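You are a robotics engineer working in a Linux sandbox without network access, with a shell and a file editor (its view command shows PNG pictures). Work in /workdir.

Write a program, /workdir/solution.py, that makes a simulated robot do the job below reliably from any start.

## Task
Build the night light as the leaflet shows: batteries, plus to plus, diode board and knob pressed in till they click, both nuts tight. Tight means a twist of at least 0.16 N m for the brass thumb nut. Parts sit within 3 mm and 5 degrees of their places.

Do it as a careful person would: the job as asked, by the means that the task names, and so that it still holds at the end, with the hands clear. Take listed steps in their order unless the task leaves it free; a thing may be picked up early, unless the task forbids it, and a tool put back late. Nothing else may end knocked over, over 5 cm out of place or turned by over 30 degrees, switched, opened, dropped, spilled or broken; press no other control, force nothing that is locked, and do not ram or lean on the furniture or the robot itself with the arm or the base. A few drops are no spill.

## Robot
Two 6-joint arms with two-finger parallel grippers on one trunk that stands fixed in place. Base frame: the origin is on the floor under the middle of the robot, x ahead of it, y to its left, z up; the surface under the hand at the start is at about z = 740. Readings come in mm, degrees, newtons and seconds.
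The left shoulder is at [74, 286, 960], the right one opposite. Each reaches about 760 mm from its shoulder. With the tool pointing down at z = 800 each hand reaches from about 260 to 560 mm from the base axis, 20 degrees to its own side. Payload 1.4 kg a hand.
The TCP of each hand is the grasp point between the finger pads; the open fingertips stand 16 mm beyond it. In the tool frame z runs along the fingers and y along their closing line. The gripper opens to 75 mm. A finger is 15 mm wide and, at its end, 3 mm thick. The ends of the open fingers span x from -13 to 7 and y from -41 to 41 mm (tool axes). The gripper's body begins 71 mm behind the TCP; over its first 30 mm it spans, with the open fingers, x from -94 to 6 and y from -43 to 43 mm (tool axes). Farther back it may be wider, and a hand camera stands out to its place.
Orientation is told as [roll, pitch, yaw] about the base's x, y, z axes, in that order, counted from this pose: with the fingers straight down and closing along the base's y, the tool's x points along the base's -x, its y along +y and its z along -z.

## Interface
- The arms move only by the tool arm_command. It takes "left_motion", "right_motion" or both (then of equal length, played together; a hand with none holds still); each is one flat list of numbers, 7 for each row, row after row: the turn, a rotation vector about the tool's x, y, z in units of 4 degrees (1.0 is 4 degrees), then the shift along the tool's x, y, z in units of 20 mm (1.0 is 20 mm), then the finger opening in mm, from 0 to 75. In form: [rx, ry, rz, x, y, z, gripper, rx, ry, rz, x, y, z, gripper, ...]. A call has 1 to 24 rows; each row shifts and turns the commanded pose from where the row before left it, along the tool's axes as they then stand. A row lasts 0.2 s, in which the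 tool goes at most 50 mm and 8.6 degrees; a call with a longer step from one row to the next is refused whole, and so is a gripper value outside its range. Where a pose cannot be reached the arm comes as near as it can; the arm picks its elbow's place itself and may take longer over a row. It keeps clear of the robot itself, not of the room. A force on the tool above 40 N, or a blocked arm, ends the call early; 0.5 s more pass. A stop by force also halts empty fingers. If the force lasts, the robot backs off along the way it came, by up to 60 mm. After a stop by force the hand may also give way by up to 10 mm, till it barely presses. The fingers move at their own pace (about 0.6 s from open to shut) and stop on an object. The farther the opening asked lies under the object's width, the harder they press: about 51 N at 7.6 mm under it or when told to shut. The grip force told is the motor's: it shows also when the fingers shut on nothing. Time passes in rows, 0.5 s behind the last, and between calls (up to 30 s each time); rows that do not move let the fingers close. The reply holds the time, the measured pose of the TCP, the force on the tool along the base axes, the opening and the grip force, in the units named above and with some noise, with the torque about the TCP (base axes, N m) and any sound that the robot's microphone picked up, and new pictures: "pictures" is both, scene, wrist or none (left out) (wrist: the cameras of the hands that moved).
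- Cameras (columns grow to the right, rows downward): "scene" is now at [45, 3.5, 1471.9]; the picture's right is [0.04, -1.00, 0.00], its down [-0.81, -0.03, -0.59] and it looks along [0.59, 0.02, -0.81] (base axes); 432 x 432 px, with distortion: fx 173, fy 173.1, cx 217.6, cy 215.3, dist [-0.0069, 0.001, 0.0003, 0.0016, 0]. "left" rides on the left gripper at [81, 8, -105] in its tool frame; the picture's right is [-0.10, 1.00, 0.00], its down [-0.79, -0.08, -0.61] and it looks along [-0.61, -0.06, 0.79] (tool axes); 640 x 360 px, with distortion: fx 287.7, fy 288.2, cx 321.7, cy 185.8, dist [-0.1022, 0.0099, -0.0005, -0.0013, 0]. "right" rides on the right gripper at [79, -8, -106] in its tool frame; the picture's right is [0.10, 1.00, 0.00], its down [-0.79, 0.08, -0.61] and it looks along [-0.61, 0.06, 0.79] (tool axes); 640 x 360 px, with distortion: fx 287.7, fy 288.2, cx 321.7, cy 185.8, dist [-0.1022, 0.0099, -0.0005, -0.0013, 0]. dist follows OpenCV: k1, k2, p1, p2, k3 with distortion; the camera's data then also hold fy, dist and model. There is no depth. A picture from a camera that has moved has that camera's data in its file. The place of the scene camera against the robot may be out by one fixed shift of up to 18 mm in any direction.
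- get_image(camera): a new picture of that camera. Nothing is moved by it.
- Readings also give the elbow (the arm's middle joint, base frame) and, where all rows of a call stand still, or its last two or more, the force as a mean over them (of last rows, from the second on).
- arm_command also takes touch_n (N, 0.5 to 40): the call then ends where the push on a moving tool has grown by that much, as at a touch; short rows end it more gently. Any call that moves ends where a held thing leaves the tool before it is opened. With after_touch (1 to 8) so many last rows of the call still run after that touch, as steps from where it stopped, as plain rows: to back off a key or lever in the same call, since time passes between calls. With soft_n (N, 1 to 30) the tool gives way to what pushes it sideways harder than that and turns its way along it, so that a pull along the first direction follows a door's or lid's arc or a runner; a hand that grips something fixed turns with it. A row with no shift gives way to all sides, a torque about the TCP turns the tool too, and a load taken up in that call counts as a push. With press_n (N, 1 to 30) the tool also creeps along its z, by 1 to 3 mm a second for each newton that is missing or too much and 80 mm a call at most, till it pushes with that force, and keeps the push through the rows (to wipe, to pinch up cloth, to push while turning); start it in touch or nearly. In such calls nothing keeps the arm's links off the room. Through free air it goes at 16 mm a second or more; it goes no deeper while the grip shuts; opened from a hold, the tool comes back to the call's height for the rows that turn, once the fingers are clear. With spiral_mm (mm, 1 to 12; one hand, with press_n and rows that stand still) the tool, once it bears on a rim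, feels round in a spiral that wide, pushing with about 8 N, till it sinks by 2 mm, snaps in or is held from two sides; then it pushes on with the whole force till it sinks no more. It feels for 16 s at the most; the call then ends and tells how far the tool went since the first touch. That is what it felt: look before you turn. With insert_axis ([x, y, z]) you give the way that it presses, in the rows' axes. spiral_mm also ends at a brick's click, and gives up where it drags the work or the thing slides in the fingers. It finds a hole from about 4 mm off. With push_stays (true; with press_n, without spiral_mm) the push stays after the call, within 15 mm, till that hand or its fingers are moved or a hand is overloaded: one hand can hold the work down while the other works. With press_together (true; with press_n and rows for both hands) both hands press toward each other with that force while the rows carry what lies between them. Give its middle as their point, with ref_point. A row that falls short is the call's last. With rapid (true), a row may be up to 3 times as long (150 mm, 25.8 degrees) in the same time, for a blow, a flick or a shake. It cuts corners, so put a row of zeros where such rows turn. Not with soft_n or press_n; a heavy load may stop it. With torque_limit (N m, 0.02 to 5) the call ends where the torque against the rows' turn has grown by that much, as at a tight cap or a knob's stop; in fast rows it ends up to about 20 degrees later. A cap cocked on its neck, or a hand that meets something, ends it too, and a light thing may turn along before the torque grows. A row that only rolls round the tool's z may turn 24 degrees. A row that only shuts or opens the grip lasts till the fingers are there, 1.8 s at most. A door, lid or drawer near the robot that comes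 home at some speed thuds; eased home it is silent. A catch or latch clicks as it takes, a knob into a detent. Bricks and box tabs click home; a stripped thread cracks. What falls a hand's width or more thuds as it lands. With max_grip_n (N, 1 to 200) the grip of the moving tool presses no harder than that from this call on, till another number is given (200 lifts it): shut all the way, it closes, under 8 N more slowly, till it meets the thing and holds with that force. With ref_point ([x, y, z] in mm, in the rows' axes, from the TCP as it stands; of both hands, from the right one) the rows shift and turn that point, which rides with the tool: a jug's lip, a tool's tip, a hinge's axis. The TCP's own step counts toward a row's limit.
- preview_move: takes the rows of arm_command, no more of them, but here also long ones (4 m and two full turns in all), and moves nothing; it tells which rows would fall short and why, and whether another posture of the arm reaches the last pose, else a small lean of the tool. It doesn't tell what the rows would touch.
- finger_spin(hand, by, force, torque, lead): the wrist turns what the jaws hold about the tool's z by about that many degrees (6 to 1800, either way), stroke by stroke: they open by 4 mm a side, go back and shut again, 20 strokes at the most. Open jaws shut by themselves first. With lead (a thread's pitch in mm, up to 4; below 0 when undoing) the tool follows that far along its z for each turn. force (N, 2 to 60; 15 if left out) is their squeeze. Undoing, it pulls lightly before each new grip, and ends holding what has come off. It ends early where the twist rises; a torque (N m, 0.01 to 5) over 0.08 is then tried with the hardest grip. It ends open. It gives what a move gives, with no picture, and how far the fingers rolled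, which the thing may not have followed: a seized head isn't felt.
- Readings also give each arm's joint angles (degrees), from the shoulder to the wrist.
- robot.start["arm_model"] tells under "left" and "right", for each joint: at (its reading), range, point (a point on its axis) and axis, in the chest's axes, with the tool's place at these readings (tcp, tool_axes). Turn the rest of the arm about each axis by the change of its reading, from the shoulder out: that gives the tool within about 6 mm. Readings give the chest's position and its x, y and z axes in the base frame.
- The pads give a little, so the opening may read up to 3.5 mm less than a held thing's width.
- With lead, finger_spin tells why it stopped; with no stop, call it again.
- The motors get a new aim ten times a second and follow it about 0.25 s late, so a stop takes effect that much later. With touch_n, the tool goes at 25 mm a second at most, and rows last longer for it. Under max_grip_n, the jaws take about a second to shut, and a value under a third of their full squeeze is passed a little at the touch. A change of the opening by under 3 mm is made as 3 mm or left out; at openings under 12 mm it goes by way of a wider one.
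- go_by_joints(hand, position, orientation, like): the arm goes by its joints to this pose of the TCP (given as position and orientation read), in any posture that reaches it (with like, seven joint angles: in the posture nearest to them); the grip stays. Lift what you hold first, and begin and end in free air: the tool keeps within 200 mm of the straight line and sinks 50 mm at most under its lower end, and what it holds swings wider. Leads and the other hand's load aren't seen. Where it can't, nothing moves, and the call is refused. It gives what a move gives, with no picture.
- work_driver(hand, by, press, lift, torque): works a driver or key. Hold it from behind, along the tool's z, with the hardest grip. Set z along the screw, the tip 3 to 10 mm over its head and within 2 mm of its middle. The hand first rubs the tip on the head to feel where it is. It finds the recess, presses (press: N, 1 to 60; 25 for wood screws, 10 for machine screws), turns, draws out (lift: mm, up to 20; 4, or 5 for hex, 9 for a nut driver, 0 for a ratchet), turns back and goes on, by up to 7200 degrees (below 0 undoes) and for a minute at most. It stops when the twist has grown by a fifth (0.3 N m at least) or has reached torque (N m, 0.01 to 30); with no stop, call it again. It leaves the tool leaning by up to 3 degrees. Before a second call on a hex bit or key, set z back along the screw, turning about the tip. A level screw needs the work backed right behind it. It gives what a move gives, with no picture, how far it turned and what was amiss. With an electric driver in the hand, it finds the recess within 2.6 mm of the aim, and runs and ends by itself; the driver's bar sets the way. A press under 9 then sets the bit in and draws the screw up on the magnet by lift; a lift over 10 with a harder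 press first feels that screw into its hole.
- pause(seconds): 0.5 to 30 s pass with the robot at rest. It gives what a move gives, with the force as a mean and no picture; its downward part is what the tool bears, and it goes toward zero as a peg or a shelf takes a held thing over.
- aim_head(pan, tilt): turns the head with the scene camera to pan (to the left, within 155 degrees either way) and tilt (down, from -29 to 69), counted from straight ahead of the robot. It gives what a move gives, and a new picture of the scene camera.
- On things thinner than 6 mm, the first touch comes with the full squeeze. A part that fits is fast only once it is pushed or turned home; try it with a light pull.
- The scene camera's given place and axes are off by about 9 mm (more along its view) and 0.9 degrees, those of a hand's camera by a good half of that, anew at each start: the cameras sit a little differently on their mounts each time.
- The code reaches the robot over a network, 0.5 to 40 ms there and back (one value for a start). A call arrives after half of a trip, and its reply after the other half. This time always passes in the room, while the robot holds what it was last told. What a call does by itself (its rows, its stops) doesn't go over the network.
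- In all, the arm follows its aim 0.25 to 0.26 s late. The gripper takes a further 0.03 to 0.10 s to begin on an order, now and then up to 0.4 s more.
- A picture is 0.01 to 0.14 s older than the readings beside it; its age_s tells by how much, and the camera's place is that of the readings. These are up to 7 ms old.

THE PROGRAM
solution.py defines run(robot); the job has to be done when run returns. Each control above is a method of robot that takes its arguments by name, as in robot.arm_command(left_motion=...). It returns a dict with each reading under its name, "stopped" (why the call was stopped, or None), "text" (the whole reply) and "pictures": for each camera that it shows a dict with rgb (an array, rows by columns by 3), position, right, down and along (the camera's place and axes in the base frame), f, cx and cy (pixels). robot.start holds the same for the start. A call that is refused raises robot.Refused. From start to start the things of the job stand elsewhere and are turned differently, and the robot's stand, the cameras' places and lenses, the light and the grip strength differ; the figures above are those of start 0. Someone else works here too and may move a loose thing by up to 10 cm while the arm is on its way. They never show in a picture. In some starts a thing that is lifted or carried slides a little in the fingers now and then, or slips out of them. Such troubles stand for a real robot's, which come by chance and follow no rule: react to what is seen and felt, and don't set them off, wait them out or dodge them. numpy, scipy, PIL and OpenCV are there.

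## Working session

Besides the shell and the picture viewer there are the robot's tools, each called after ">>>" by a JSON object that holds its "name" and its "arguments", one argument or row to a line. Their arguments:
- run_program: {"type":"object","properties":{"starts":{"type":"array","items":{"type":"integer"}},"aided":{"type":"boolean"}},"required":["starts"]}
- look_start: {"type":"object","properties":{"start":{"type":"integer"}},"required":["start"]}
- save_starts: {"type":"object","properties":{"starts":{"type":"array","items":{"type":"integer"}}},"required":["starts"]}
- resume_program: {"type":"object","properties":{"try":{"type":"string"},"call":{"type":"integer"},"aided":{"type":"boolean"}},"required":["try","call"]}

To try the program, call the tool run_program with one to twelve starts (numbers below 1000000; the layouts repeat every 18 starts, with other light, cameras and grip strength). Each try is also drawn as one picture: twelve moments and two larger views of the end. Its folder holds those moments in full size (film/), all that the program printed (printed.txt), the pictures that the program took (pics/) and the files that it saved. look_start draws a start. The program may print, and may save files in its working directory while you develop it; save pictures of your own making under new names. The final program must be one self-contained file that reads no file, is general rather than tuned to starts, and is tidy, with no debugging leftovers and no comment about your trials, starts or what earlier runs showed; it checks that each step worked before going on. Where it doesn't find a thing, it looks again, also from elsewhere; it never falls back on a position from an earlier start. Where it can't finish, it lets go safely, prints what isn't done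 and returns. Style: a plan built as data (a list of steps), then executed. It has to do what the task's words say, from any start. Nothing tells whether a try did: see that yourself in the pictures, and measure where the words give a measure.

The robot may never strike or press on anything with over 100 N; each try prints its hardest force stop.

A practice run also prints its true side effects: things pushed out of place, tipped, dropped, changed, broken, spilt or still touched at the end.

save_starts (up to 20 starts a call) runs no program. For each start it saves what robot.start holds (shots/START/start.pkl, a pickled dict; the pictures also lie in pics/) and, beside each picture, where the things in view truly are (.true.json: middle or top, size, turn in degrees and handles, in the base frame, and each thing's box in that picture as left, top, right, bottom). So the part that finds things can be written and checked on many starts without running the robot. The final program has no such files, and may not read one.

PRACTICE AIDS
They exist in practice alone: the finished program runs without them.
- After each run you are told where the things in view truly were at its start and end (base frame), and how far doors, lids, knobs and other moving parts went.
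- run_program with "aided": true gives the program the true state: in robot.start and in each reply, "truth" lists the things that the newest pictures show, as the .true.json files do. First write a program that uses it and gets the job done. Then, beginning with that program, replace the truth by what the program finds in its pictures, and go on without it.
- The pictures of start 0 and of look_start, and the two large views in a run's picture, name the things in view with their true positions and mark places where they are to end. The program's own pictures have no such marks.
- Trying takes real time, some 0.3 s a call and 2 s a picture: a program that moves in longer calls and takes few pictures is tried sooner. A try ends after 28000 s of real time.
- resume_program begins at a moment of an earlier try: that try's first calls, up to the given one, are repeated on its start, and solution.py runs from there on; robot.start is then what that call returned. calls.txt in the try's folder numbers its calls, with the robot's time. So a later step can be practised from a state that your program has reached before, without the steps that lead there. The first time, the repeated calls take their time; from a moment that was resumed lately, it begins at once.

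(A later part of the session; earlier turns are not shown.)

```bash
cd /workdir && cat src/m7_search.py src/m3_parts.py
```

```text
# --------------------------------------------------------------- searching

SEARCH_X, SEARCH_Y, CELL, TILE = np.arange(0, 900, 2.0), np.arange(-840, 840, 2.0), 2.0, 60
PANE_SLOTS = [at(x, y, 6) for x in (-66, 62) for y in (20, 95)]
IN_SLOT = np.array([0.5, 0.5, 0.3, 0.4, 0.4, 0.3])
BOARDS = [PANE_BOARD, FRAME_BOARD]
FLAT_KINDS = STAGES + BOARDS
MISTAKEN_TURNS = {**dict.fromkeys(STAGES, (0, 180)), PANE_BOARD: (0, 90, 180, 270), FRAME_BOARD: (0, 90)}


def edge_maps(view, height, colours, pool):
    """For each colour and each of 16 outward directions, how well the top view shows such an edge."""
    grid = np.stack(np.meshgrid(SEARCH_X, SEARCH_Y, [height], indexing="ij"), -1)[:, :, 0]
    eye, pixels = view.source.camera[:3, 3], view.pixels(grid)
    seen = (sample(view.free, pixels) > 0) & view.shows(pixels) & (np.linalg.norm(grid - eye, axis=2) < 1.7 * (eye[2] - height))
    top, maps = sample(view.smooth, pixels), []
    for colour in colours:
        slopes = [cv2.Sobel(top @ colour.astype(np.float32), cv2.CV_32F, dx, 1 - dx, scale=1 / 8) for dx in (0, 1)]
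        for angle in np.arange(16) * np.pi / 8:
            c, s = np.float32(np.cos(angle)), np.float32(np.sin(angle))
            fall = np.maximum(-c * slopes[0] - s * slopes[1] - abs(c * slopes[1] - s * slopes[0]), 0)
            fall = cv2.dilate(fall / (fall + 5) * seen, np.ones((2 * pool + 1,) * 2))
            maps.append(np.where(seen, fall, np.float32(0.25))[::pool, ::pool])
    return np.array(maps), seen[::pool, ::pool]


def sightings(view, kind, level):
    """Scores and poses at which a kind of thing, lying flat on a level, matches the picture."""
    size = np.linalg.norm(kind.high[:2])
    pool = 1 + (size > 80) + (size > 150)
    cell, height, eye = CELL * pool, level + min(kind.high[2] - kind.low[2], 16) / 2, view.source.camera[:3, 3]
    colours = np.unique(np.concatenate([kind.edges(np.array([x, 0, 300])) for x in (-300, 300)])[:, 9:], axis=0)
    maps, seen = edge_maps(view, height, colours, pool)
    pad = int(size / cell) + 12
    maps, found = np.pad(maps, ((0, 0), (pad, pad + TILE), (pad, pad + TILE)), constant_values=0.25), []
    near = cv2.dilate(seen.astype(np.uint8), np.ones((pad // 2,) * 2))
    for i, j in itertools.product(range(int(160 / cell), int(760 / cell), TILE), range(0, seen.shape[1], TILE)):
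        if not near[i:i + TILE, j:j + TILE].any():
            continue
        corner = np.array([SEARCH_X[0] + i * cell, SEARCH_Y[0] + j * cell])
        middle, yaws, scores = corner + TILE * cell / 2, range(0, 1 if kind.spins == 2 else 360, 4 if size > 40 else 10), []
        for yaw in yaws:
            T = at(*middle, level - kind.low[2], yaw)
            edges = kind.edges(moved(inverse(T), eye))
            edges = edges[np.linspace(0, len(edges) - 1, 70).astype(int)]
            points, outward = moved(T, edges[:, :3]), edges[:, 6:9] @ T[:3, :3].T
            points = eye + (points - eye) * ((height - eye[2]) / (points[:, 2:] - eye[2]))
            cells = ((points[:, :2] - middle) / cell).round().astype(int).clip(-pad, pad) + (pad + i, pad + j)
            layers = 16 * (edges[:, 9:] @ colours.T).argmax(1) + np.round(np.arctan2(outward[:, 1], outward[:, 0]) * 8 / np.pi) % 16
            scores.append(sum(maps[k, a:a + TILE, b:b + TILE] for k, (a, b) in zip(layers.astype(int), cells)) / len(edges))
        best, turns = np.max(scores, 0), np.argmax(scores, 0)
        for a, b in np.argwhere((best == cv2.dilate(best, np.ones((11, 11)))) & (best > 0.36)):
            found.append((best[a, b], at(*(corner + cell * np.array([a, b])), level - kind.low[2], yaws[turns[a, b]])))
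    return [(score, T) for score, T in found if kind.spins != 2 or brassy(view, T) == (kind is NUT)]


def brassy(view, T):
    """Whether a round part at T has the colour of brass."""
    colours = sample(view.smooth, view.pixels(moved(T, flat_edges(circle(6.5), 9, DARK)[None, :, :3])))
    return np.median(colours @ (0.4, 0, -1)) > 10


def underside(kind):
    """Points of a kind of thing on which it may rest."""
    if kind.spins == 2:
        points = circle(kind.high[0])[0]
    else:
        spans = [[np.linspace(a, b, int((b - a) / 3) + 2) for a, b in zip(low[:2], high[:2])]
                 for low, high in kind.solids if low[2] == kind.low[2]]
        points = np.array([p for span in spans for p in itertools.product(*span)])
    return np.c_[points * (1, 0.1 if kind.spins == 0 else 1), np.full(len(points), kind.low[2])]


def heights(points, things):
    """The height of the table, or of the things on it, under points."""
    out = np.full(len(points), TABLE_Z)
    for thing in things:
        if thing.known:
            local = moved(inverse(thing.pose), points)[:, None, :2]
            solids = thing.kind.solids
            inside = ((local > solids[:, 0, :2]) & (local < solids[:, 1, :2])).all(2)
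            out = np.maximum(out, np.where(inside, solids[:, 1, 2] + thing.position[2], 0).max(1))
    return out


def rests(kind, T, supports):
    """The poses in which a thing may have come to rest at about T, each with its errors."""
    middle, points = (kind.low + kind.high) / 2, underside(kind)
    centre = moved(T, middle)
    flat = at(*centre[:2], heights(centre[None], [] if kind in FLAT_KINDS else supports)[0] - kind.low[2], yaw_of(T))
    if kind in FLAT_KINDS:
        return [(flat, (5, 5, 0.1, 0.05, 0.05, 3))]
    floor, planes, found = heights(moved(flat, points), supports), [], []
    if kind not in LAYERS:
        planes, found = [np.array([0, 0, flat[2, 3] + kind.low[2]])], [(flat, (4, 4, 0.3, 0.2, 0.2, 3))]
    for lean in ((0, 0), (3, 0), (-3, 0), (0, 3), (0, -3)):
        plane = linprog((*lean, 1), -np.c_[points[:, :2], np.ones(len(points))], -floor,
                        bounds=[(-0.8, 0.8), (0, 0) if kind.spins == 0 else (-0.8, 0.8), (None, None)]).x
        if all(abs((plane - other) * (1, 1, 0.03)).max() > 0.05 for other in planes):
            planes.append(plane)
    for slope_x, slope_y, height in planes:
        rest = flat @ ry(-np.arctan(slope_x) / RAD) @ rx(np.arctan(slope_y) / RAD)
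        rest[:3, 3] = np.r_[centre[:2] - rest[:2, :3] @ middle, height - kind.low[2]]
        loose = min(0.2 + tilt_of(rest) / 8, 1)
        found.append((rest, (4, 4, 0.3 + 1.5 * loose, 0.2 + 4 * loose, 0.2 + 4 * loose, 3)))
    return found


class Search:
    """Finds things in a series of pictures."""

    def __init__(self, belief, things):
        self.belief, self.things, self.shots, self.matches = belief, things, [], {}
        self.base, self.board = (next(thing for thing in things if thing.kind in kinds) for kinds in (STAGES, [PANE_BOARD]))

    def add(self, view):
        self.shots.append((view, view.source.reply, view.source.lag))

    def find_all(self, wanted, arms):
        """Looks for several things, and leaves the arms' models at their present readings."""
        lags = [arm.lag for arm in arms]
        for thing in wanted:
            thing.forget()
        # The frames hide much of their board, so it is looked for again once they are known.
        for thing in wanted + [thing for thing in wanted if thing.kind is FRAME_BOARD]:
            thing.forget()
            self.find(thing)
        for arm, lag in zip(arms, lags):
            arm.take_reading(arm.reply)
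            arm.lag = lag

    def recall(self, index):
        """Puts the arm's model back to where a picture was taken."""
        view, reply, lag = self.shots[index]
        view.source.take_reading(reply)
        view.source.lag = lag
        return view

    def guesses(self, kind, atop):
        """The best matches on free ground or atop other parts, grouped by their places, each with the picture that it comes from."""
        level = TABLE_Z + (0 if kind in FLAT_KINDS else 11 if kind in LAYERS else 4)
        if atop:
            level = TABLE_Z + FEET + DECK + LAYER * max(STAGES.index(self.base.kind) - 1, 0) + 6
        if (kind, atop) not in self.matches:
            self.matches[kind, atop] = [(score, T, index) for index in range(len(self.shots))
                                        for score, T in sightings(self.recall(index), kind, level)]
        known = [thing for thing in self.things if thing.known and thing.holder is None]
        boards = [thing for thing in known if thing.kind in BOARDS]
        taken = [thing for thing in known if (thing.kind in FLAT_KINDS if kind in FLAT_KINDS else thing.kind not in BOARDS + PANES)]
        rear, groups = max([board.position[0] + 220 for board in boards], default=np.inf), []
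        for match in sorted(self.matches[kind, atop], key=lambda match: -match[0])[:300]:
            place = match[1][:3, 3]
            near = [group for group in groups if np.linalg.norm(group[0][1][:3, 3] - place) < 8 + np.linalg.norm(kind.high[:2]) / 8]
            if near:
                near[0].append(match)
            elif place[0] < rear and (heights(place[None], taken)[0] > TABLE_Z) == atop:
                groups.append([match])
        return sorted(groups, key=lambda group: -group[0][0] - 0.2 * sum(max(match[0] - 0.5, 0) for match in group))

    def suppose(self, thing, T, sigma, first=None, sighted=None):
        """Puts a thing at T, or where it was sighted in one picture, and follows it through the pictures.

        Gives the number of edge samples that match, and the number of those that do not.
        """
        thing.put(T, sigma, self.board if thing.kind in PANES else None)
        if first is not None:
            view = self.recall(first)
            thing.loosen((40, 40, 0, 0, 0, 8) if thing.kind in FLAT_KINDS else (20, 20, 3, 6, 6, 8))
            relative = inverse(view.source.camera) @ sighted
            sight = np.r_[inverse(relative)[:3, 3] / 6, np.zeros(6)]
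            near = 2 + np.linalg.norm(thing.kind.high[:2]) / 50
            doubt = np.diag(np.r_[near, near, near, 90, 90, 4, 99, 99, 99] ** 2) + np.outer(sight, sight)
            view.accept(thing, Fit(relative, view.source.lens.copy(), np.linalg.inv(doubt), np.zeros(9), 0, 0, 0))
        tally, shown = np.zeros(2), [self.recall(index).prominence(thing) for index in range(len(self.shots))]
        for count, index in enumerate(sorted(np.flatnonzero(shown), key=lambda index: (index != first, -shown[index]))):
            view = self.recall(index)
            found = view.fit(thing)
            if found and found.surprise < 5 and found.share > 0.5:
                view.accept(thing, found)
                tally += found.count, found.count / found.share - found.count
            elif found:
                tally[1] += found.count / max(found.share, 0.1)
            if count > 1 and tally[1] > 2 * tally[0]:
                break
        return tally

    def weigh(self, thing, options):
        """For each option of suppose: the tally, the option and the pose that it leads to."""
        outcomes = []
        for option in options:
            with self.belief.supposing():
                outcomes.append((self.suppose(thing, *option), option, thing.pose))
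            note(f"      try {to_twist(option[0])} -> {to_twist(outcomes[-1][2])} {outcomes[-1][0]}")  # dbg
        return outcomes

    def candidates(self, thing, atop):
        """Outcomes for ever more of the places where a thing may be."""
        kind = thing.kind
        if kind in PANES:
            taken = [other.position for other in self.things if other.known and other.kind in PANES]
            places = [self.board.pose @ slot for slot in PANE_SLOTS if self.board.known]
            yield self.weigh(thing, [(T, IN_SLOT) for T in places if all(np.linalg.norm(T[:3, 3] - p) > 20 for p in taken)])
            return
        supports = [other for other in self.things if other.kind in BOARDS or atop and other.holder in (None, self.base)]
        groups, turns = self.guesses(kind, atop), MISTAKEN_TURNS.get(kind, (0,))
        for place, rank in sorted(itertools.product(range(5), range(3)), key=lambda pair: pair[0] + 1.5 * pair[1]):
            for _, T, index in groups[place][rank:rank + 1] if place < len(groups) else []:
                sighted = self.weigh(thing, [(*rest, index, T @ rz(turn)) for turn in turns for rest in rests(kind, T @ rz(turn), supports)[:2]])
                tally, _, T = max(sighted, key=merit)
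                if tally[0] > tally[1]:
                    rested = self.weigh(thing, [rest for turn in turns for rest in rests(kind, T @ rz(turn), supports)])
                    uneven = np.ptp(heights(moved(T, underside(kind) * 1.3), supports)) > 0
                    yield rested + [(tally * (0.95, 1), *rest) for tally, *rest in sighted if uneven or kind in FLAT_KINDS]

    def find(self, thing):
        """Looks for a thing in all pictures; it is known afterwards if it is there. One that was seen before may have fallen onto another."""
        best, twins = (np.zeros(2), None, None), [other.position for other in self.things if other.known and other.kind is thing.kind]
        apart = 2 * thing.kind.high[1] - 2
        fallen = thing.position.any() and thing.kind not in FLAT_KINDS + PANES
        for outcomes in itertools.chain(self.candidates(thing, False), self.candidates(thing, True) if fallen else []):
            best = max([best, *(outcome for outcome in outcomes if all(np.linalg.norm((outcome[2][:3, 3] - p)[:2]) > apart for p in twins))], key=merit)
            if best[0][0] > 3.5 * best[0][1] + 60:
                break
        if best[0][0] > 1.8 * best[0][1] + 15:
            self.suppose(thing, *best[1])
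        note(f"  found {thing.name} {thing.known} {to_twist(thing.pose)} {best[0]}")  # dbg
        self.tally = best[0]  # dbg


def merit(outcome):
    return outcome[0] @ (1, -1)


# ------------------------------------------------------------------- parts
# Every part has its origin in the middle of its underside, with x along its
# length; a battery has it in its centre, with x toward the plus end.

FEET, BASE_WEIGHT = 3.0, 7.0
SLATE_TOP, DECK, LAYER = 7.75, 14.55, 10.0
POST_X, POST_TOP, SHAFT_X, SHAFT_TOP = 104.0, 52.0, -24.0, 55.0
SLOT_X, SLOT_PITCH = 40.0, 16.0
CLIP_X, CLIP_Y, CLIP_FLOOR = -62.0, 11.5, 18.2
RAIL_TOP = 16.0
PLATE, WINDOW = rounded(117, 29, 10.3), inward(rounded(92, 23.1))


class Kind:
    """What one sort of thing looks like, the boxes that it fills, and the axis about which it is round.

    If it is boxy, the boxes also tell which of its own edges it hides. In other light it may show other shapes.
    """

    def __init__(self, name, shapes, solids, spins=None, boxy=True, other_shapes=None):
        self.name, self.solids, self.spins = name, np.array(solids), spins
        self.looks = [shapes, other_shapes] if other_shapes else [shapes]
        self.boxy = boxy and spins is None
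        self.low, self.high = self.solids[:, 0].min(0), self.solids[:, 1].max(0)
        self.corners = np.array(list(itertools.product(*zip(self.low, self.high))))

    def edges(self, eye, look=0):
        return np.concatenate([shape(eye) for shape in self.looks[look]])


def post_holes():
    return [mark(circle(3.05, (x, 0), 1.5), LAYER, DARK) for x in (-POST_X, POST_X)]


def slots(z):
    return [mark(rounded(40, 1.95, 0, (SLOT_X, y), 2.5), z, DARK) for y in (-SLOT_PITCH, 0, SLOT_PITCH)]


def ring_solids(bottom, top):
    return ([box((-92, 92), ys, (bottom, top)) for ys in ((-29, -23), (23, 29))]
            + [box(xs, (-29, 29), (bottom, top)) for xs in ((-117, -92), (92, 117))])


def base_kind(layers, wired=True):
    """The base with so many of its three layers on it, and with the diode board or without."""
    top = DECK + layers * LAYER
    shapes = [prism(rounded(125, 45), -0.4, SLATE_TOP, DARK)]
    shapes += [mark(stroke(1.1, 1.6, (x, -37)), 8.5, LIGHT) for x in (-24, -13, -9, -4.1, 3.1, 9.5, 20.6, 24.6, 29.5)]
    shapes += [[mark(PLATE, top, WALNUT)],
               [mark(PLATE, top, WALNUT), brink(WINDOW, top, LIGHT)],
               [prism(rim, top - LAYER, top, WHITE) for rim in (PLATE, WINDOW)],
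               [mark(PLATE, top, WOOD), *slots(top), brink(PLATE, top - LAYER, DARK, 0.3), brink(PLATE, top - 2 * LAYER, LIGHT, 0.3)]][layers]
    solids = [box((-125, 125), (-45, 45), (-FEET, SLATE_TOP)), box((-28, -20), (-4, 4), (DECK, SHAFT_TOP)),
              box((-117, 117), (-29, 29), (SLATE_TOP, top if layers == 3 else DECK))]
    solids += [box((x - 3, x + 3), (-3, 3), (DECK, POST_TOP)) for x in (-POST_X, POST_X)]
    if layers < 3:
        shapes += [prism(rounded(6.5, 6.5, 0, (SHAFT_X - 0.4, 0), 2), DECK, 27.2, GREEN)]
        solids += [box((-31, -17), (-7, 7), (DECK, 27))]
        solids += [box((x - 1, x + 1), (y - 5, y + 5), (DECK, 28.5)) for x in (-89, -35) for y in (-CLIP_Y, CLIP_Y)]
        solids += [box((-67, -57), (y - 2, y + 2), (DECK, 32)) for y in (-20.5, -2.2, 2.2, 20.5)]
        solids += ring_solids(DECK, top) if layers else [box((x - 2, x + 2), (-2, 2), (DECK, 23)) for x in (SLOT_X - 35, SLOT_X + 35)]
    if wired and layers < 3:
        shapes += [turned(at(SLOT_X, 0, DECK), DIODE.edges)]
        solids += list(DIODE.solids + (SLOT_X, 0, DECK))
    for y in () if layers else (-CLIP_Y, CLIP_Y):
        shapes += [mark(rounded(3.9, 1.3, 0, (-79, y), 2), DECK, LIGHT), mark(stroke(1.2, 2.5, (-45, y + 0.6), 2), DECK, LIGHT),
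                   mark(stroke(3.5, 0.3, (-45, y + 0.6), 2), DECK, LIGHT), prism(stroke(8, 5, (CLIP_X, y), 5), DECK, CLIP_FLOOR, GREY)]
    return Kind("base", shapes, solids)


def walnut_frame_kind():
    shapes = [shape for rim in (PLATE, WINDOW) for shape in (prism(rim, 0, LAYER, DARK, RUSSET), brink(rim, LAYER, LIGHT))]
    return Kind("walnut frame", shapes + post_holes(), ring_solids(0, LAYER))


def white_frame_kind():
    """Its walls show where they are lit or stand before something dark; else only its face does."""
    walls, face = [prism(rim, 0, LAYER, WHITE) for rim in (PLATE, WINDOW)], [mark(rim, LAYER, WHITE) for rim in (PLATE, WINDOW)]
    return Kind("white frame", walls + post_holes(), ring_solids(0, LAYER), other_shapes=face + post_holes())


def top_kind():
    shapes = [mark(PLATE, LAYER, WOOD), mark(circle(4.3, (SHAFT_X, 0), 1.5), LAYER, DARK)]
    return Kind("top plate", shapes + slots(LAYER) + post_holes(), [box((-117, 117), (-29, 29), (0, LAYER))])


def diode_kind():
    lamps = [mark(rounded(2.2, 2.2, 0, (x, y), 4), 10.6, YELLOW) for x in (-32, -16, 0, 16, 32) for y in (-16, 0, 16)]
    return Kind("diode board", lamps + [mark(rounded(48, 21, 3.5), 10, WHITE)], [box((-48, 48), (-21, 21), (0, 10))])


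def battery_kind():
    lying = ry(90)

    def rim(x, colour, way, on_skyline):
        """The arc of the mantle at x, with the colour on its side against the way."""
        ring = flat_edges(circle(7, step=1.5), 0, colour)
        radial = ring[:, 6:9] @ lying[:3, :3].T
        edges = np.c_[radial * 6.75 + (x, 0, 0), np.cross((1, 0, 0), radial), np.tile((way, 0, 0), (len(ring), 1)), ring[:, 9:]]

        def seen(eye):
            facing = (unit(eye - edges[:, :3]) * radial).sum(1)
            if on_skyline and (eye[0] - x) * way > 0:
                return np.c_[edges[:, :6], radial, edges[:, 9:]][facing < -0.35]
            return edges[facing > 0.35]
        return seen
    shapes = [rod((-24, 0, 0), (8, 0, 0), 6.85, BLUE), rod((11, 0, 0), (23, 0, 0), 7.2, WHITE),
              rim(-25, BLUE, -1, True), rim(9.7, BLUE, 1, False), rim(23.8, WHITE, 1, True)]
    return Kind("battery", shapes, [box((-25, 25), (-7, 7), (-7, 7))], spins=0)


def round_kind(name, radius, bottom, top, colour):
    shapes = [prism(circle(radius, step=1.0), bottom, top, colour), rod((0, 0, bottom + 1), (0, 0, top - 1), radius + 0.1, colour)]
    return Kind(name, shapes, [box((-radius, radius), (-radius, radius), (0, 14))], spins=2)


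def pane_kind(name, colour, half_outline):
    """A pane stands in its x-z plane; the outline runs up its +x side from the shoulder."""
    corners = [(0, 0), (39, 0), (39, 18), *half_outline]
    faces = turned(rx(90), prism(polygon(corners + [(-x, z) for x, z in corners[-2::-1]]), -2, 2, colour))
    ends, rim = flat_edges(stroke(46, 1.2, (0, 0), 4), 18, colour), polygon(half_outline, 1)[0]

    def seen(eye):
        edges = np.r_[faces(eye), ends]
        x, y, z = (edges[:, :3] + np.multiply.outer(np.arange(-89, 90, 2), unit(eye - edges[:, :3]))).T
        top = np.interp(abs(x), *np.transpose(half_outline[:0:-1]), right=0)
        return edges[~((abs(y) < 1.9) & (z < top - 0.5) & (z > np.where(abs(x) < 38.5, 0.5, 18.5))).any(1)]
    levels = np.r_[18, np.linspace(half_outline[1][1], half_outline[-1][1], 7)]
    slabs = [(rim[rim[:, 1] > low + 2, 0].max(), (low, high)) for low, high in itertools.pairwise(levels)]
    return Kind(name, [seen], [box((-half, half), (-2, 2), zs) for half, zs in [(39, (0, 18)), *slabs]], boxy=False)


TOP, DIODE, BATTERY = top_kind(), diode_kind(), battery_kind()
WALNUT_FRAME, WHITE_FRAME = walnut_frame_kind(), white_frame_kind()
LAYERS = [WALNUT_FRAME, WHITE_FRAME, TOP]
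# The base takes on a new look with each of these parts.
BASE, GROWTH = base_kind(0, False), dict(zip([DIODE, *LAYERS], map(base_kind, range(4))))
STAGES = [BASE, *GROWTH.values()]
NUT = round_kind("nut", 11.55, 3.7, 13.4, BRASS)
KNOB = round_kind("knob", 9.65, -0.6, 13.1, DARK)
SUN = [(27 * np.cos(a * RAD), 32 + 27 * np.sin(a * RAD)) for a in range(0, 91, 10)]
ORANGE_PANE = pane_kind("orange pane", AMBER, [(46, 18), (46, 31)] + SUN)
GREEN_PANE = pane_kind("green pane", LEAF, [(46, 18), (46, 46.5), (33, 78), (21, 52), (0, 94)])
BLUE_PANE = pane_kind("blue pane", AZURE, [(46, 18), (46, 82), (32, 104), (22, 94), (0, 128)])
PANES = [ORANGE_PANE, GREEN_PANE, BLUE_PANE]
PANE_BOARD = Kind("pane board",
                  [mark(polygon([(-135, -8), (-135, -122)], 4), 6, WALNUT), mark(polygon([(-127, -130), (127, -130)], 4), 6, WALNUT),
                   mark(polygon([(135, -122), (135, -8)], 4), 6, WALNUT), mark(polygon([(135, 8), (135, 122)], 4), 20, WALNUT),
                   mark(polygon([(127, 130), (-127, 130)], 4), 20, WALNUT), mark(polygon([(-135, 122), (-135, 8)], 4), 20, WALNUT),
                   brink(polygon([(-127, 0), (127, 0)], 4), 20, LIGHT)],
                  [box((-135, 135), (-130, 130), (0, 6)), box((-135, 135), (0, 130), (0, 20))]
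                  + [box((-99, -79), (y - 1.5, y + 1.5), (0, 10)) for y in (-40, -60, -90, -110)])
FRAME_BOARD = Kind("frame board", [mark(rounded(135, 130, 8, step=4), 6, WALNUT)],
                   [box((-135, 135), (-130, 130), (0, 6))] + [box((x - 5, x + 5), (-126, 126), (0, RAIL_TOP)) for x in (-96, 96)])
```

```bash
cd /workdir && cat src/m4_belief.py
```

```text
# ------------------------------------------------------------------ belief

class Belief:
    """Error-state Kalman filter. Its members own a slice of the state each."""

    SIZE = 200

    def __init__(self):
        self.P = np.zeros((self.SIZE, self.SIZE))
        self.members, self.used = [], 0

    def enrol(self, member, count):
        self.members.append(member)
        self.used += count
        return slice(self.used - count, self.used)

    def reset(self, slot, covariance):
        self.P[slot, :] = self.P[:, slot] = 0
        self.P[slot, slot] = covariance

    @contextlib.contextmanager
    def supposing(self):
        """Whatever is learnt within this context is forgotten after it."""
        saved = [(owner, {name: value.copy() if isinstance(value, np.ndarray) else value for name, value in vars(owner).items()})
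                 for owner in (self, *self.members)]
        yield
        for owner, state in saved:
            vars(owner).update(state)

    def absorb(self, linearise, information, gradient):
        """Takes in a quadratic cost on a deviation; linearise() gives the deviation and its Jacobian."""
        total = np.zeros(self.SIZE)
        for _ in range(3):
            deviation, A = linearise()
            gain = self.P @ A.T @ np.linalg.inv(np.eye(len(A)) + information @ A @ self.P @ A.T)
            step = -gain @ (gradient + information @ (deviation - A @ total)) - total
            total += step
            for member in self.members:
                member.correct(step[member.slot])
        self.P -= gain @ information @ A @ self.P
        self.P = (self.P + self.P.T) / 2


class Thing:
    """A thing whose pose is known relative to its holder: an arm, another thing or the room."""

    def __init__(self, belief, kind):
        self.belief, self.kind, self.name = belief, kind, kind.name
        self.holder, self.local, self.known = None, np.eye(4), False
        self.slot = belief.enrol(self, 6)

    @property
    def pose(self):
        return self.local if self.holder is None else self.holder.pose @ self.local

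    @property
    def position(self):
        return self.pose[:3, 3]

    def correct(self, step):
        self.local = self.local @ from_twist(step)

    def twists(self):
        """How the state's errors move the thing in the room."""
        out = np.zeros((6, Belief.SIZE)) if self.holder is None else self.holder.twists()
        out[:, self.slot] += adjoint(self.pose)
        return out

    def noise(self, sigma, frame):
        A = adjoint(inverse(self.pose) @ (pose(self.position) if frame is None else frame)) * sigma
        if self.kind.spins is not None:
            A[3 + self.kind.spins] = 0
        return A @ A.T

    def put(self, T, sigma, holder=None, frame=None):
        """Sets the pose, with errors sigma in the given frame (the room's axes by default)."""
        self.holder, self.known = holder, True
        self.local = T if holder is None else inverse(holder.pose) @ T
        self.belief.reset(self.slot, self.noise(sigma, frame))

    def forget(self):
        """Leaves the pose as a mere hint of where to look."""
        self.local, self.holder, self.known = self.pose, None, False

    def loosen(self, sigma, frame=None):
        self.belief.P[self.slot, self.slot] += self.noise(sigma, frame)


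def camera_pose(picture):
    left, _, right = np.linalg.svd(np.array([picture[k] for k in ("right", "down", "along")]).T)
    T = pose(picture["position"])
    T[:3, :3] = left @ right
    return T


class ArmModel:
    """Where an arm's tool and camera truly are, given the motors' readings."""

    OFFSET, SAG, MOUNT, LENS, SLACK, STANCE = (slice(a, b) for a, b in itertools.pairwise((0, 6, 10, 16, 19, 25, 31)))
    SIGMA = np.array([0.5, 0.25, 0.2, 2.7, 1.8, 2.7, 0.03, 0.06, 0.25, 0.3, 3, 3, 6, 0.5, 0.4, 0.4, 0.4, 1.5, 1.5])
    SLACK_SIGMA = np.array([0.13, 0.08, 0.1, 0.13, 0.13, 0.13])
    BACKLASH = np.array([0.17, 0.07, 0.05, 0.11, 0.12, 0.11])

    def __init__(self, belief, side, reply, picture):
        self.belief, self.side, self.sign = belief, side, 1 if side == "left" else -1
        self.slot, self.errors = belief.enrol(self, 31), np.zeros(31)
        self.errors[self.SAG] = 0.05, 0.1, 0.8, 0.5
        # However far the joints are off, the tool's place reads about right in the middle of the arm's range.
        self.middle = at(400, 300 * self.sign, 850)
        home = joints_for(self.sign, self.middle @ DOWN)
        tool, points, axes = chain(self.sign, home)
        self.errors[self.STANCE] = *(tool - chain(self.sign, home + self.bias(home))[0])[:3, 3], 0, -0.55, 0
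        spread = np.eye(31)
        spread[self.STANCE][:3, self.OFFSET] = -RAD * np.cross(axes, tool[:3, 3] - points).T
        spread *= np.r_[self.SIGMA, self.SLACK_SIGMA, 1.5, 1.5, 1.5, 0.2, 0.3, 0]
        belief.reset(self.slot, spread @ spread.T)
        self.mount = inverse(read_pose(reply, side)) @ camera_pose(picture)
        self.motors = read_motors(reply, side, self.sign)
        self.lag, self.opening = np.zeros(6), reply[side + "_opening"]

    def correct(self, step):
        self.errors += step

    def bias(self, motors):
        """True joint angles less the motors' angles, apart from the backlash."""
        out = self.errors[self.OFFSET] + self.errors[self.SLACK]
        out[1:5] += self.errors[self.SAG] * weight_torques(self.sign, motors)
        return out

    @property
    def stance(self):
        """How the whole arm is displaced."""
        return self.middle @ from_twist(self.errors[self.STANCE]) @ inverse(self.middle)

    def chain(self, joints):
        """The tool's pose and the joints' points and axes, for true joint angles."""
        (tool, points, axes), T = chain(self.sign, joints), self.stance
        return T @ tool, moved(T, points), axes @ T[:3, :3].T

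    def joints_for(self, T):
        """True joint angles for tool poses."""
        return joints_for(self.sign, inverse(self.stance) @ T)

    @property
    def joints(self):
        return self.motors + self.bias(self.motors) - self.BACKLASH * self.lag

    @property
    def pose(self):
        return self.chain(self.joints)[0]

    @property
    def eye(self):
        """The camera's pose in the tool's frame."""
        return self.mount @ from_twist(self.errors[self.MOUNT])

    @property
    def camera(self):
        return self.pose @ self.eye

    @property
    def lens(self):
        return self.errors[self.LENS]

    def twists(self):
        _, points, axes = self.chain(self.joints)
        screws = np.c_[RAD * np.cross(points, axes), axes].T
        out = np.zeros((6, Belief.SIZE))
        own = out[:, self.slot]
        own[:, self.OFFSET] = own[:, self.SLACK] = screws
        own[:, self.SAG] = screws[:, 1:5] * weight_torques(self.sign, self.motors)
        own[:, self.STANCE] = adjoint(self.middle)
        return out

    def camera_twists(self):
        """How the state's errors move the camera and change its lens."""
        out = np.r_[self.twists(), np.zeros((3, Belief.SIZE))]
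        own = out[:, self.slot]
        own[:6, self.MOUNT] = adjoint(self.camera)
        own[6:, self.LENS] = np.eye(3)
        return out

    def strain(self, degrees):
        """Allows for the arm having been bent by a load."""
        index = np.arange(Belief.SIZE)[self.slot][self.SLACK]
        self.belief.P[index, index] += degrees ** 2

    def take_reading(self, reply, command=None):
        """Follows the motors; the play in a joint is partly drawn anew when it moves."""
        motors = read_motors(reply, self.side, self.sign)
        travel = abs(motors - self.motors)
        self.lag = np.clip(self.lag + np.where(travel > 0.08, motors - self.motors, 0) / 0.2, -1, 1)
        if command is not None:
            self.lag = np.where(travel > 1, np.clip((command - motors) * 2, -1, 1), self.lag)
        keep = np.exp(-travel.max() / 25) * np.where(travel > 0.08, 0.9, 0.99)
        index = np.arange(Belief.SIZE)[self.slot][self.SLACK]
        self.errors[self.SLACK] *= keep
        P = self.belief.P
        P[index, :] *= keep[:, None]
        P[:, index] *= keep
        P[index, index] += (1 - keep ** 2) * self.SLACK_SIGMA ** 2
        self.motors, self.opening = motors, reply[self.side + "_opening"]


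# ------------------------------------------------------------------ vision

def sample(image, pixels, how=cv2.INTER_LINEAR):
    pixels = np.asarray(pixels, np.float32)
    flat = pixels.reshape(-1, pixels.shape[-2], 2)
    return cv2.remap(image, flat, None, how).reshape(pixels.shape[:-1] + image.shape[2:])


def hidden(points, eye, T, solids, margin=-0.4):
    """Which points lie behind boxes, given in the frame T, as seen from the eye."""
    back = inverse(T)
    start = moved(back, points)[:, None]
    ray = moved(back, eye) - start
    ray = np.where(abs(ray) < 1e-9, 1e-9, ray)
    a, b = (solids[:, 0] - margin - start) / ray, (solids[:, 1] + margin - start) / ray
    enter, leave = np.minimum(a, b).max(2), np.maximum(a, b).min(2)
    return ((enter < leave) & (leave > 0.02) & (enter < 1)).any(1)


class Hand:
    """An arm's hand, as a thing of exactly known pose."""

    name, known, holder = "hand", True, None

    def __init__(self, arm):
        edges = finger_edges(arm.opening)
        self.kind = Kind(self.name, [lambda eye: edges], hand_solids(arm.opening))
        self.arm, self.twists = arm, arm.twists

    @property
    def pose(self):
        return self.arm.pose


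class View:
    """One picture. It is valid until its camera moves."""

    def __init__(self, source, picture, things):
        self.source, self.picture, self.things = source, picture, things
        self.rgb = picture["rgb"]
        self.smooth = cv2.GaussianBlur(self.rgb.astype(np.float32), (0, 0), 0.8)
        self.slopes = [cv2.Sobel(self.smooth, cv2.CV_32F, dx, 1 - dx, scale=1 / 8) for dx in (1, 0)]
        self.draw_mask()

    def draw_mask(self):
        """Marks the pixels that show the room rather than the gripper."""
        self.free = np.ones(self.rgb.shape[:2], np.uint8)
        if isinstance(self.source, ArmModel):
            body = np.array([(x, y, -56) for x in (-98, 7) for y in (-50, 0, 50)] + [(7, -50, -70), (7, 50, -70)])
            for corners in [body] + [c for way in (1, -1) for c in finger_corners(self.source.opening, way)]:
                pixels = self.project(moved(inverse(self.source.eye), corners))
                cv2.fillConvexPoly(self.free, cv2.convexHull(pixels.round().astype(np.int32)), 0)
            self.free[-60:] = 0
            self.free = cv2.erode(self.free, np.ones((9, 9)))

    def project(self, points, lens_change=0):
        """Pixels of points in the camera's frame."""
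        zoom, right, down = self.source.lens + lens_change
        p = self.picture
        k1, k2, p1, p2, k3 = p["dist"]
        depth = np.maximum(points[..., 2], 0.45 * np.hypot(points[..., 0], points[..., 1]) + 1)
        x, y = points[..., 0] / depth, points[..., 1] / depth
        r = x * x + y * y
        bend = 1 + r * (k1 + r * (k2 + r * k3))
        return np.stack([p["f"] * (1 + zoom / 100) * (x * bend + 2 * p1 * x * y + p2 * (r + 2 * x * x)) + p["cx"] + right,
                         p["fy"] * (1 + zoom / 100) * (y * bend + 2 * p2 * x * y + p1 * (r + 2 * y * y)) + p["cy"] + down], -1)

    def pixels(self, points):
        return self.project(moved(inverse(self.source.camera), points))

    def shows(self, pixels, margin=4):
        return ((pixels > margin) & (pixels < np.array(self.free.shape[::-1]) - 1 - margin)).all(-1)

    def open_to(self, points, but=None):
        """Which points of the room are in plain sight."""
        pixels = self.pixels(points)
        good = self.shows(pixels)
        good[good] = self.free[tuple(pixels[good].round().astype(int).T[::-1])] > 0
        eye = self.source.camera[:3, 3]
        for other in self.things:
            if other.known and other is not but and good.any():
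                margin = 1.3 if other.holder is self.source else -0.4
                good[good] = ~hidden(points[good], eye, other.pose, other.kind.solids, margin)
        return good

    def visible_edges(self, thing, relative, look=0):
        eye = inverse(relative)[:3, 3]
        edges = thing.kind.edges(eye, look)
        if not isinstance(thing, Hand):
            edges = edges[self.open_to(moved(self.source.camera @ relative, edges[:, :3]), but=thing)]
            if thing.kind.boxy:
                edges = edges[~hidden(edges[:, :3], eye, np.eye(4), thing.kind.solids)]
        return edges

    def prominence(self, thing):
        """How much of a thing shows, and from how near."""
        relative = inverse(self.source.camera) @ thing.pose
        return len(self.visible_edges(thing, relative)) / np.linalg.norm(relative[:3, 3])

    def outline(self, edges, relative, lens_change):
        """Pixels of edge samples and their outward normals in the picture."""
        here, ahead, outside = (self.project(moved(relative, edges[:, :3] + 0.05 * step), lens_change)
                                for step in (0, edges[:, 3:6], edges[:, 6:9]))
        normals = unit((ahead - here)[:, ::-1] * (1, -1))
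        return here, normals * np.where((normals * (outside - here)).sum(1) < 0, -1, 1)[:, None]

    def contrast(self, pixels, normals, colours, how=cv2.INTER_LINEAR):
        """How steeply the colours fall off along the normals."""
        return -sum((sample(slope, pixels, how) * colours).sum(-1) * normals[..., k] for k, slope in enumerate(self.slopes))

    def slide(self, pixels, normals, colours, reach, swing):
        """Shifts and turns an outline in the picture to where it meets the most contrast."""
        pick = slice(None, None, 1 + len(pixels) // 120)
        centre = pixels.mean(0)
        radius = np.linalg.norm(pixels - centre, axis=1).max()
        steps = np.arange(-int(reach / 2), int(reach / 2) + 1) * 2.0
        shifts = np.stack(np.meshgrid(steps, steps), -1).reshape(-1, 1, 2)
        best, count = (-np.inf, pixels), min(6, int(swing * RAD * radius / 3))
        for angle in np.arange(-count, count + 1) * swing / max(count, 1):
            placed = (pixels - centre) @ rz(angle)[:2, :2].T + centre
            score = np.clip(self.contrast(placed[pick] + shifts, normals[pick], colours[pick]), -3, 7).mean(1)
            score -= 0.3 * ((shifts ** 2).sum((1, 2)) / reach ** 2 + (angle / swing) ** 2)
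            if score.max() > best[0]:
                best = score.max(), placed + shifts[score.argmax()]
        return best[1]

    def snap(self, pixels, normals, colours, reach):
        """The nearest strong edge along each normal, and its strength."""
        offsets = np.arange(-reach - 0.5, reach + 0.6, 0.5)
        slope = self.contrast(pixels[:, None] + normals[:, None] * offsets[:, None],
                              normals[:, None], colours[:, None], cv2.INTER_CUBIC)
        before, mid, after = slope[:, :-2], slope[:, 1:-1], slope[:, 2:]
        peaks = np.where((mid >= before) & (mid > after), mid, 0) * np.exp(-0.5 * (offsets[1:-1] / reach) ** 2)
        k = np.arange(len(pixels)), peaks.argmax(1)
        offset = offsets[1:-1][k[1]] + 0.25 * (before[k] - after[k]) / np.minimum(before[k] - 2 * mid[k] + after[k], -1e-6)
        return pixels + normals * np.clip(offset, -reach - 1, reach + 1)[:, None], peaks[k]

    def relation(self, thing):
        """The thing's pose in the camera, and how the state's errors change it and the lens."""
        A = self.source.camera_twists()
        A[:6] = adjoint(inverse(thing.pose)) @ (thing.twists() - A[:6])
        return inverse(self.source.camera) @ thing.pose, A

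    def fit(self, thing):
        """Fits a thing's edges near where it is believed to be; None if too little of it shows."""
        fits = [self.fit_look(thing, look) for look in range(len(thing.kind.looks))]
        return max(filter(None, fits), key=lambda found: (found.surprise < 5, found.share), default=None)

    def fit_look(self, thing, look, nearer=0.0):
        start, A = self.relation(thing)
        prior = 2 * A @ self.source.belief.P @ A.T
        edges = self.visible_edges(thing, start, look)
        if len(edges) < 14:
            return None

        def distances(change, points, targets, normals):
            def across(c):
                return ((self.project(moved(start @ from_twist(c), points), c[6:]) - targets) * normals).sum(1)
            errors = across(change)
            return errors, np.array([(across(change + 1e-3 * e) - errors) / 1e-3 for e in np.eye(9)]).T

        change = np.r_[-nearer * start[2, :3], np.zeros(6)]
        pixels, normals = self.outline(edges, start, 0)
        J = distances(change, edges[:, :3], pixels, normals)[1]
        spread = 2.2 * np.sqrt(((J @ prior) * J).sum(1).max())
        reaches = [r for r in (7, 4.5) if r < spread] + [3, 2]
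        if spread > 6:
            reaches.insert(0, None)
        for reach in reaches:
            relative = start @ from_twist(change)
            edges = self.visible_edges(thing, relative, look)
            if len(edges) < 14:
                return None
            pixels, normals = self.outline(edges, relative, change[6:])
            if reach is None:
                swing = min(12.0, 2 * np.sqrt(np.diag(prior)[3:6].max())) + 0.1
                targets, trust = self.slide(pixels, normals, edges[:, 9:], min(spread, 50), swing), np.ones(len(edges))
            else:
                targets, strength = self.snap(pixels, normals, edges[:, 9:], reach)
                trust = np.where(strength > 1.5, np.minimum(strength / 6, 1), 0)
            scale, bloat = 0.15 * (reach or 40) + 0.1, 0.0
            for _ in range(3):
                errors, J = distances(change, edges[:, :3], targets, normals)
                weights = trust / (1 + ((errors - bloat) / scale) ** 2) / (0.3 ** 2 * max(1, len(edges) / 40))
                # Blur moves all edges in or out by a common amount, which is left open.
                common = weights / (weights.sum() + 0.35 ** -2)
                weighted = J * weights[:, None] - np.outer(weights, common @ J)
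                information, gradient = J.T @ weighted, errors @ weighted
                step = -prior @ np.linalg.solve(np.eye(9) + information @ prior, gradient - information @ change) - change
                change, gradient, errors = change + step, gradient + information @ step, errors + J @ step
                bloat = common @ errors
        matched = (trust > 0) & (abs(errors - bloat) < 0.8)
        # The model's size and squareness are only so good, which matters for small things.
        blur = 0.4 / np.linalg.norm(edges[:, :3] - edges[:, :3].mean(0), axis=1).max()
        depth = np.r_[inverse(relative)[:3, 3] * blur, np.zeros(6)]
        flaws = np.outer(depth, depth) + np.diag(np.r_[[0.08] * 3, [0.3 * blur / RAD] * 3, 0, 0, 0] ** 2)
        soften = np.linalg.inv(np.eye(9) + information @ flaws)
        return Fit(start @ from_twist(change), self.source.lens + change[6:], soften @ information, soften @ gradient,
                   matched.mean(), matched.sum(), np.sqrt(max(-change @ gradient, 0)))

    def track(self, thing, slip=None, frame=None, least=0.55, only_slips=False):
        """Corrects the belief by this picture. True if the thing is there, False if not, None if out of sight.

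        Where that explains the picture better, the thing is taken to have slipped, by about slip in the frame.
        If nothing else explains it, the arm is taken to have bent as well.
        """
        belief, best = self.source.belief, None
        before, seen = belief.P.copy(), None
        for scale, bend in ((0, 0),) if slip is None else ((0, 0), (0.25, 0), (1, 0), (0.25, 0.2), (1, 0.4)):
            if bend and best and best[0].share >= least:
                break
            if scale:
                thing.loosen(np.multiply(slip, scale), frame)
                self.source.strain(bend)
            found = self.fit(thing)
            if found:
                seen = False
                if found.surprise < 5 and (not best or found.beats(best[0])):
                    best = found, scale, belief.P.copy()
            belief.P[:] = before
            if best and best[0].share > 0.94:
                break
        note(f"    [{CALLS[0]}{self.source.side[0]}] {thing.name} {bool(best and best[0].share >= least) or seen}", best and f"{best[0].share:.2f}/{best[0].count}/{best[0].surprise:.1f} slip {best[1]}", "" if best or not found else f"{found.share:.2f}/{found.count}/{found.surprise:.1f}")  # dbg
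        if not best or best[0].share < least:
            return seen
        if best[1] or not only_slips:
            belief.P[:] = best[2]
            self.accept(thing, best[0])
        return True

    def align(self):
        """Corrects the camera's place on its hand by the open fingers. How near it is to them is found by trying."""
        hand = Hand(self.source)
        fits = [self.fit_look(hand, 0, nearer) for nearer in (0, -7, 7, -14, 14)]
        best = max(fits, key=lambda found: found.share - found.surprise / 50)
        note(f"    [{CALLS[0]}{self.source.side[0]}] hand", [f"{f.share:.2f}/{f.surprise:.1f}" for f in fits])  # dbg
        if best.share > 0.6 and best.surprise < 5:
            self.accept(hand, best)
            self.draw_mask()

    def accept(self, thing, found):
        def linearise():
            relative, A = self.relation(thing)
            return np.r_[to_twist(inverse(found.relative) @ relative), self.source.lens - found.lens], A
        self.source.belief.absorb(linearise, found.information, found.gradient)


class Fit:
    """The outcome of fitting an edge model: the pose in the camera and the cost around it."""

    def __init__(self, relative, lens, information, gradient, share, count, surprise):
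        self.relative, self.lens, self.information, self.gradient = relative, lens, information, gradient
        self.share, self.count, self.surprise = share, count, surprise

    def beats(self, other):
        """Whether it matches clearly more edges than another fit, and leaves clearly fewer unmatched."""
        return self.count > 1.04 * other.count + 3 and 1 - self.share < 0.75 * (1 - other.share)
```

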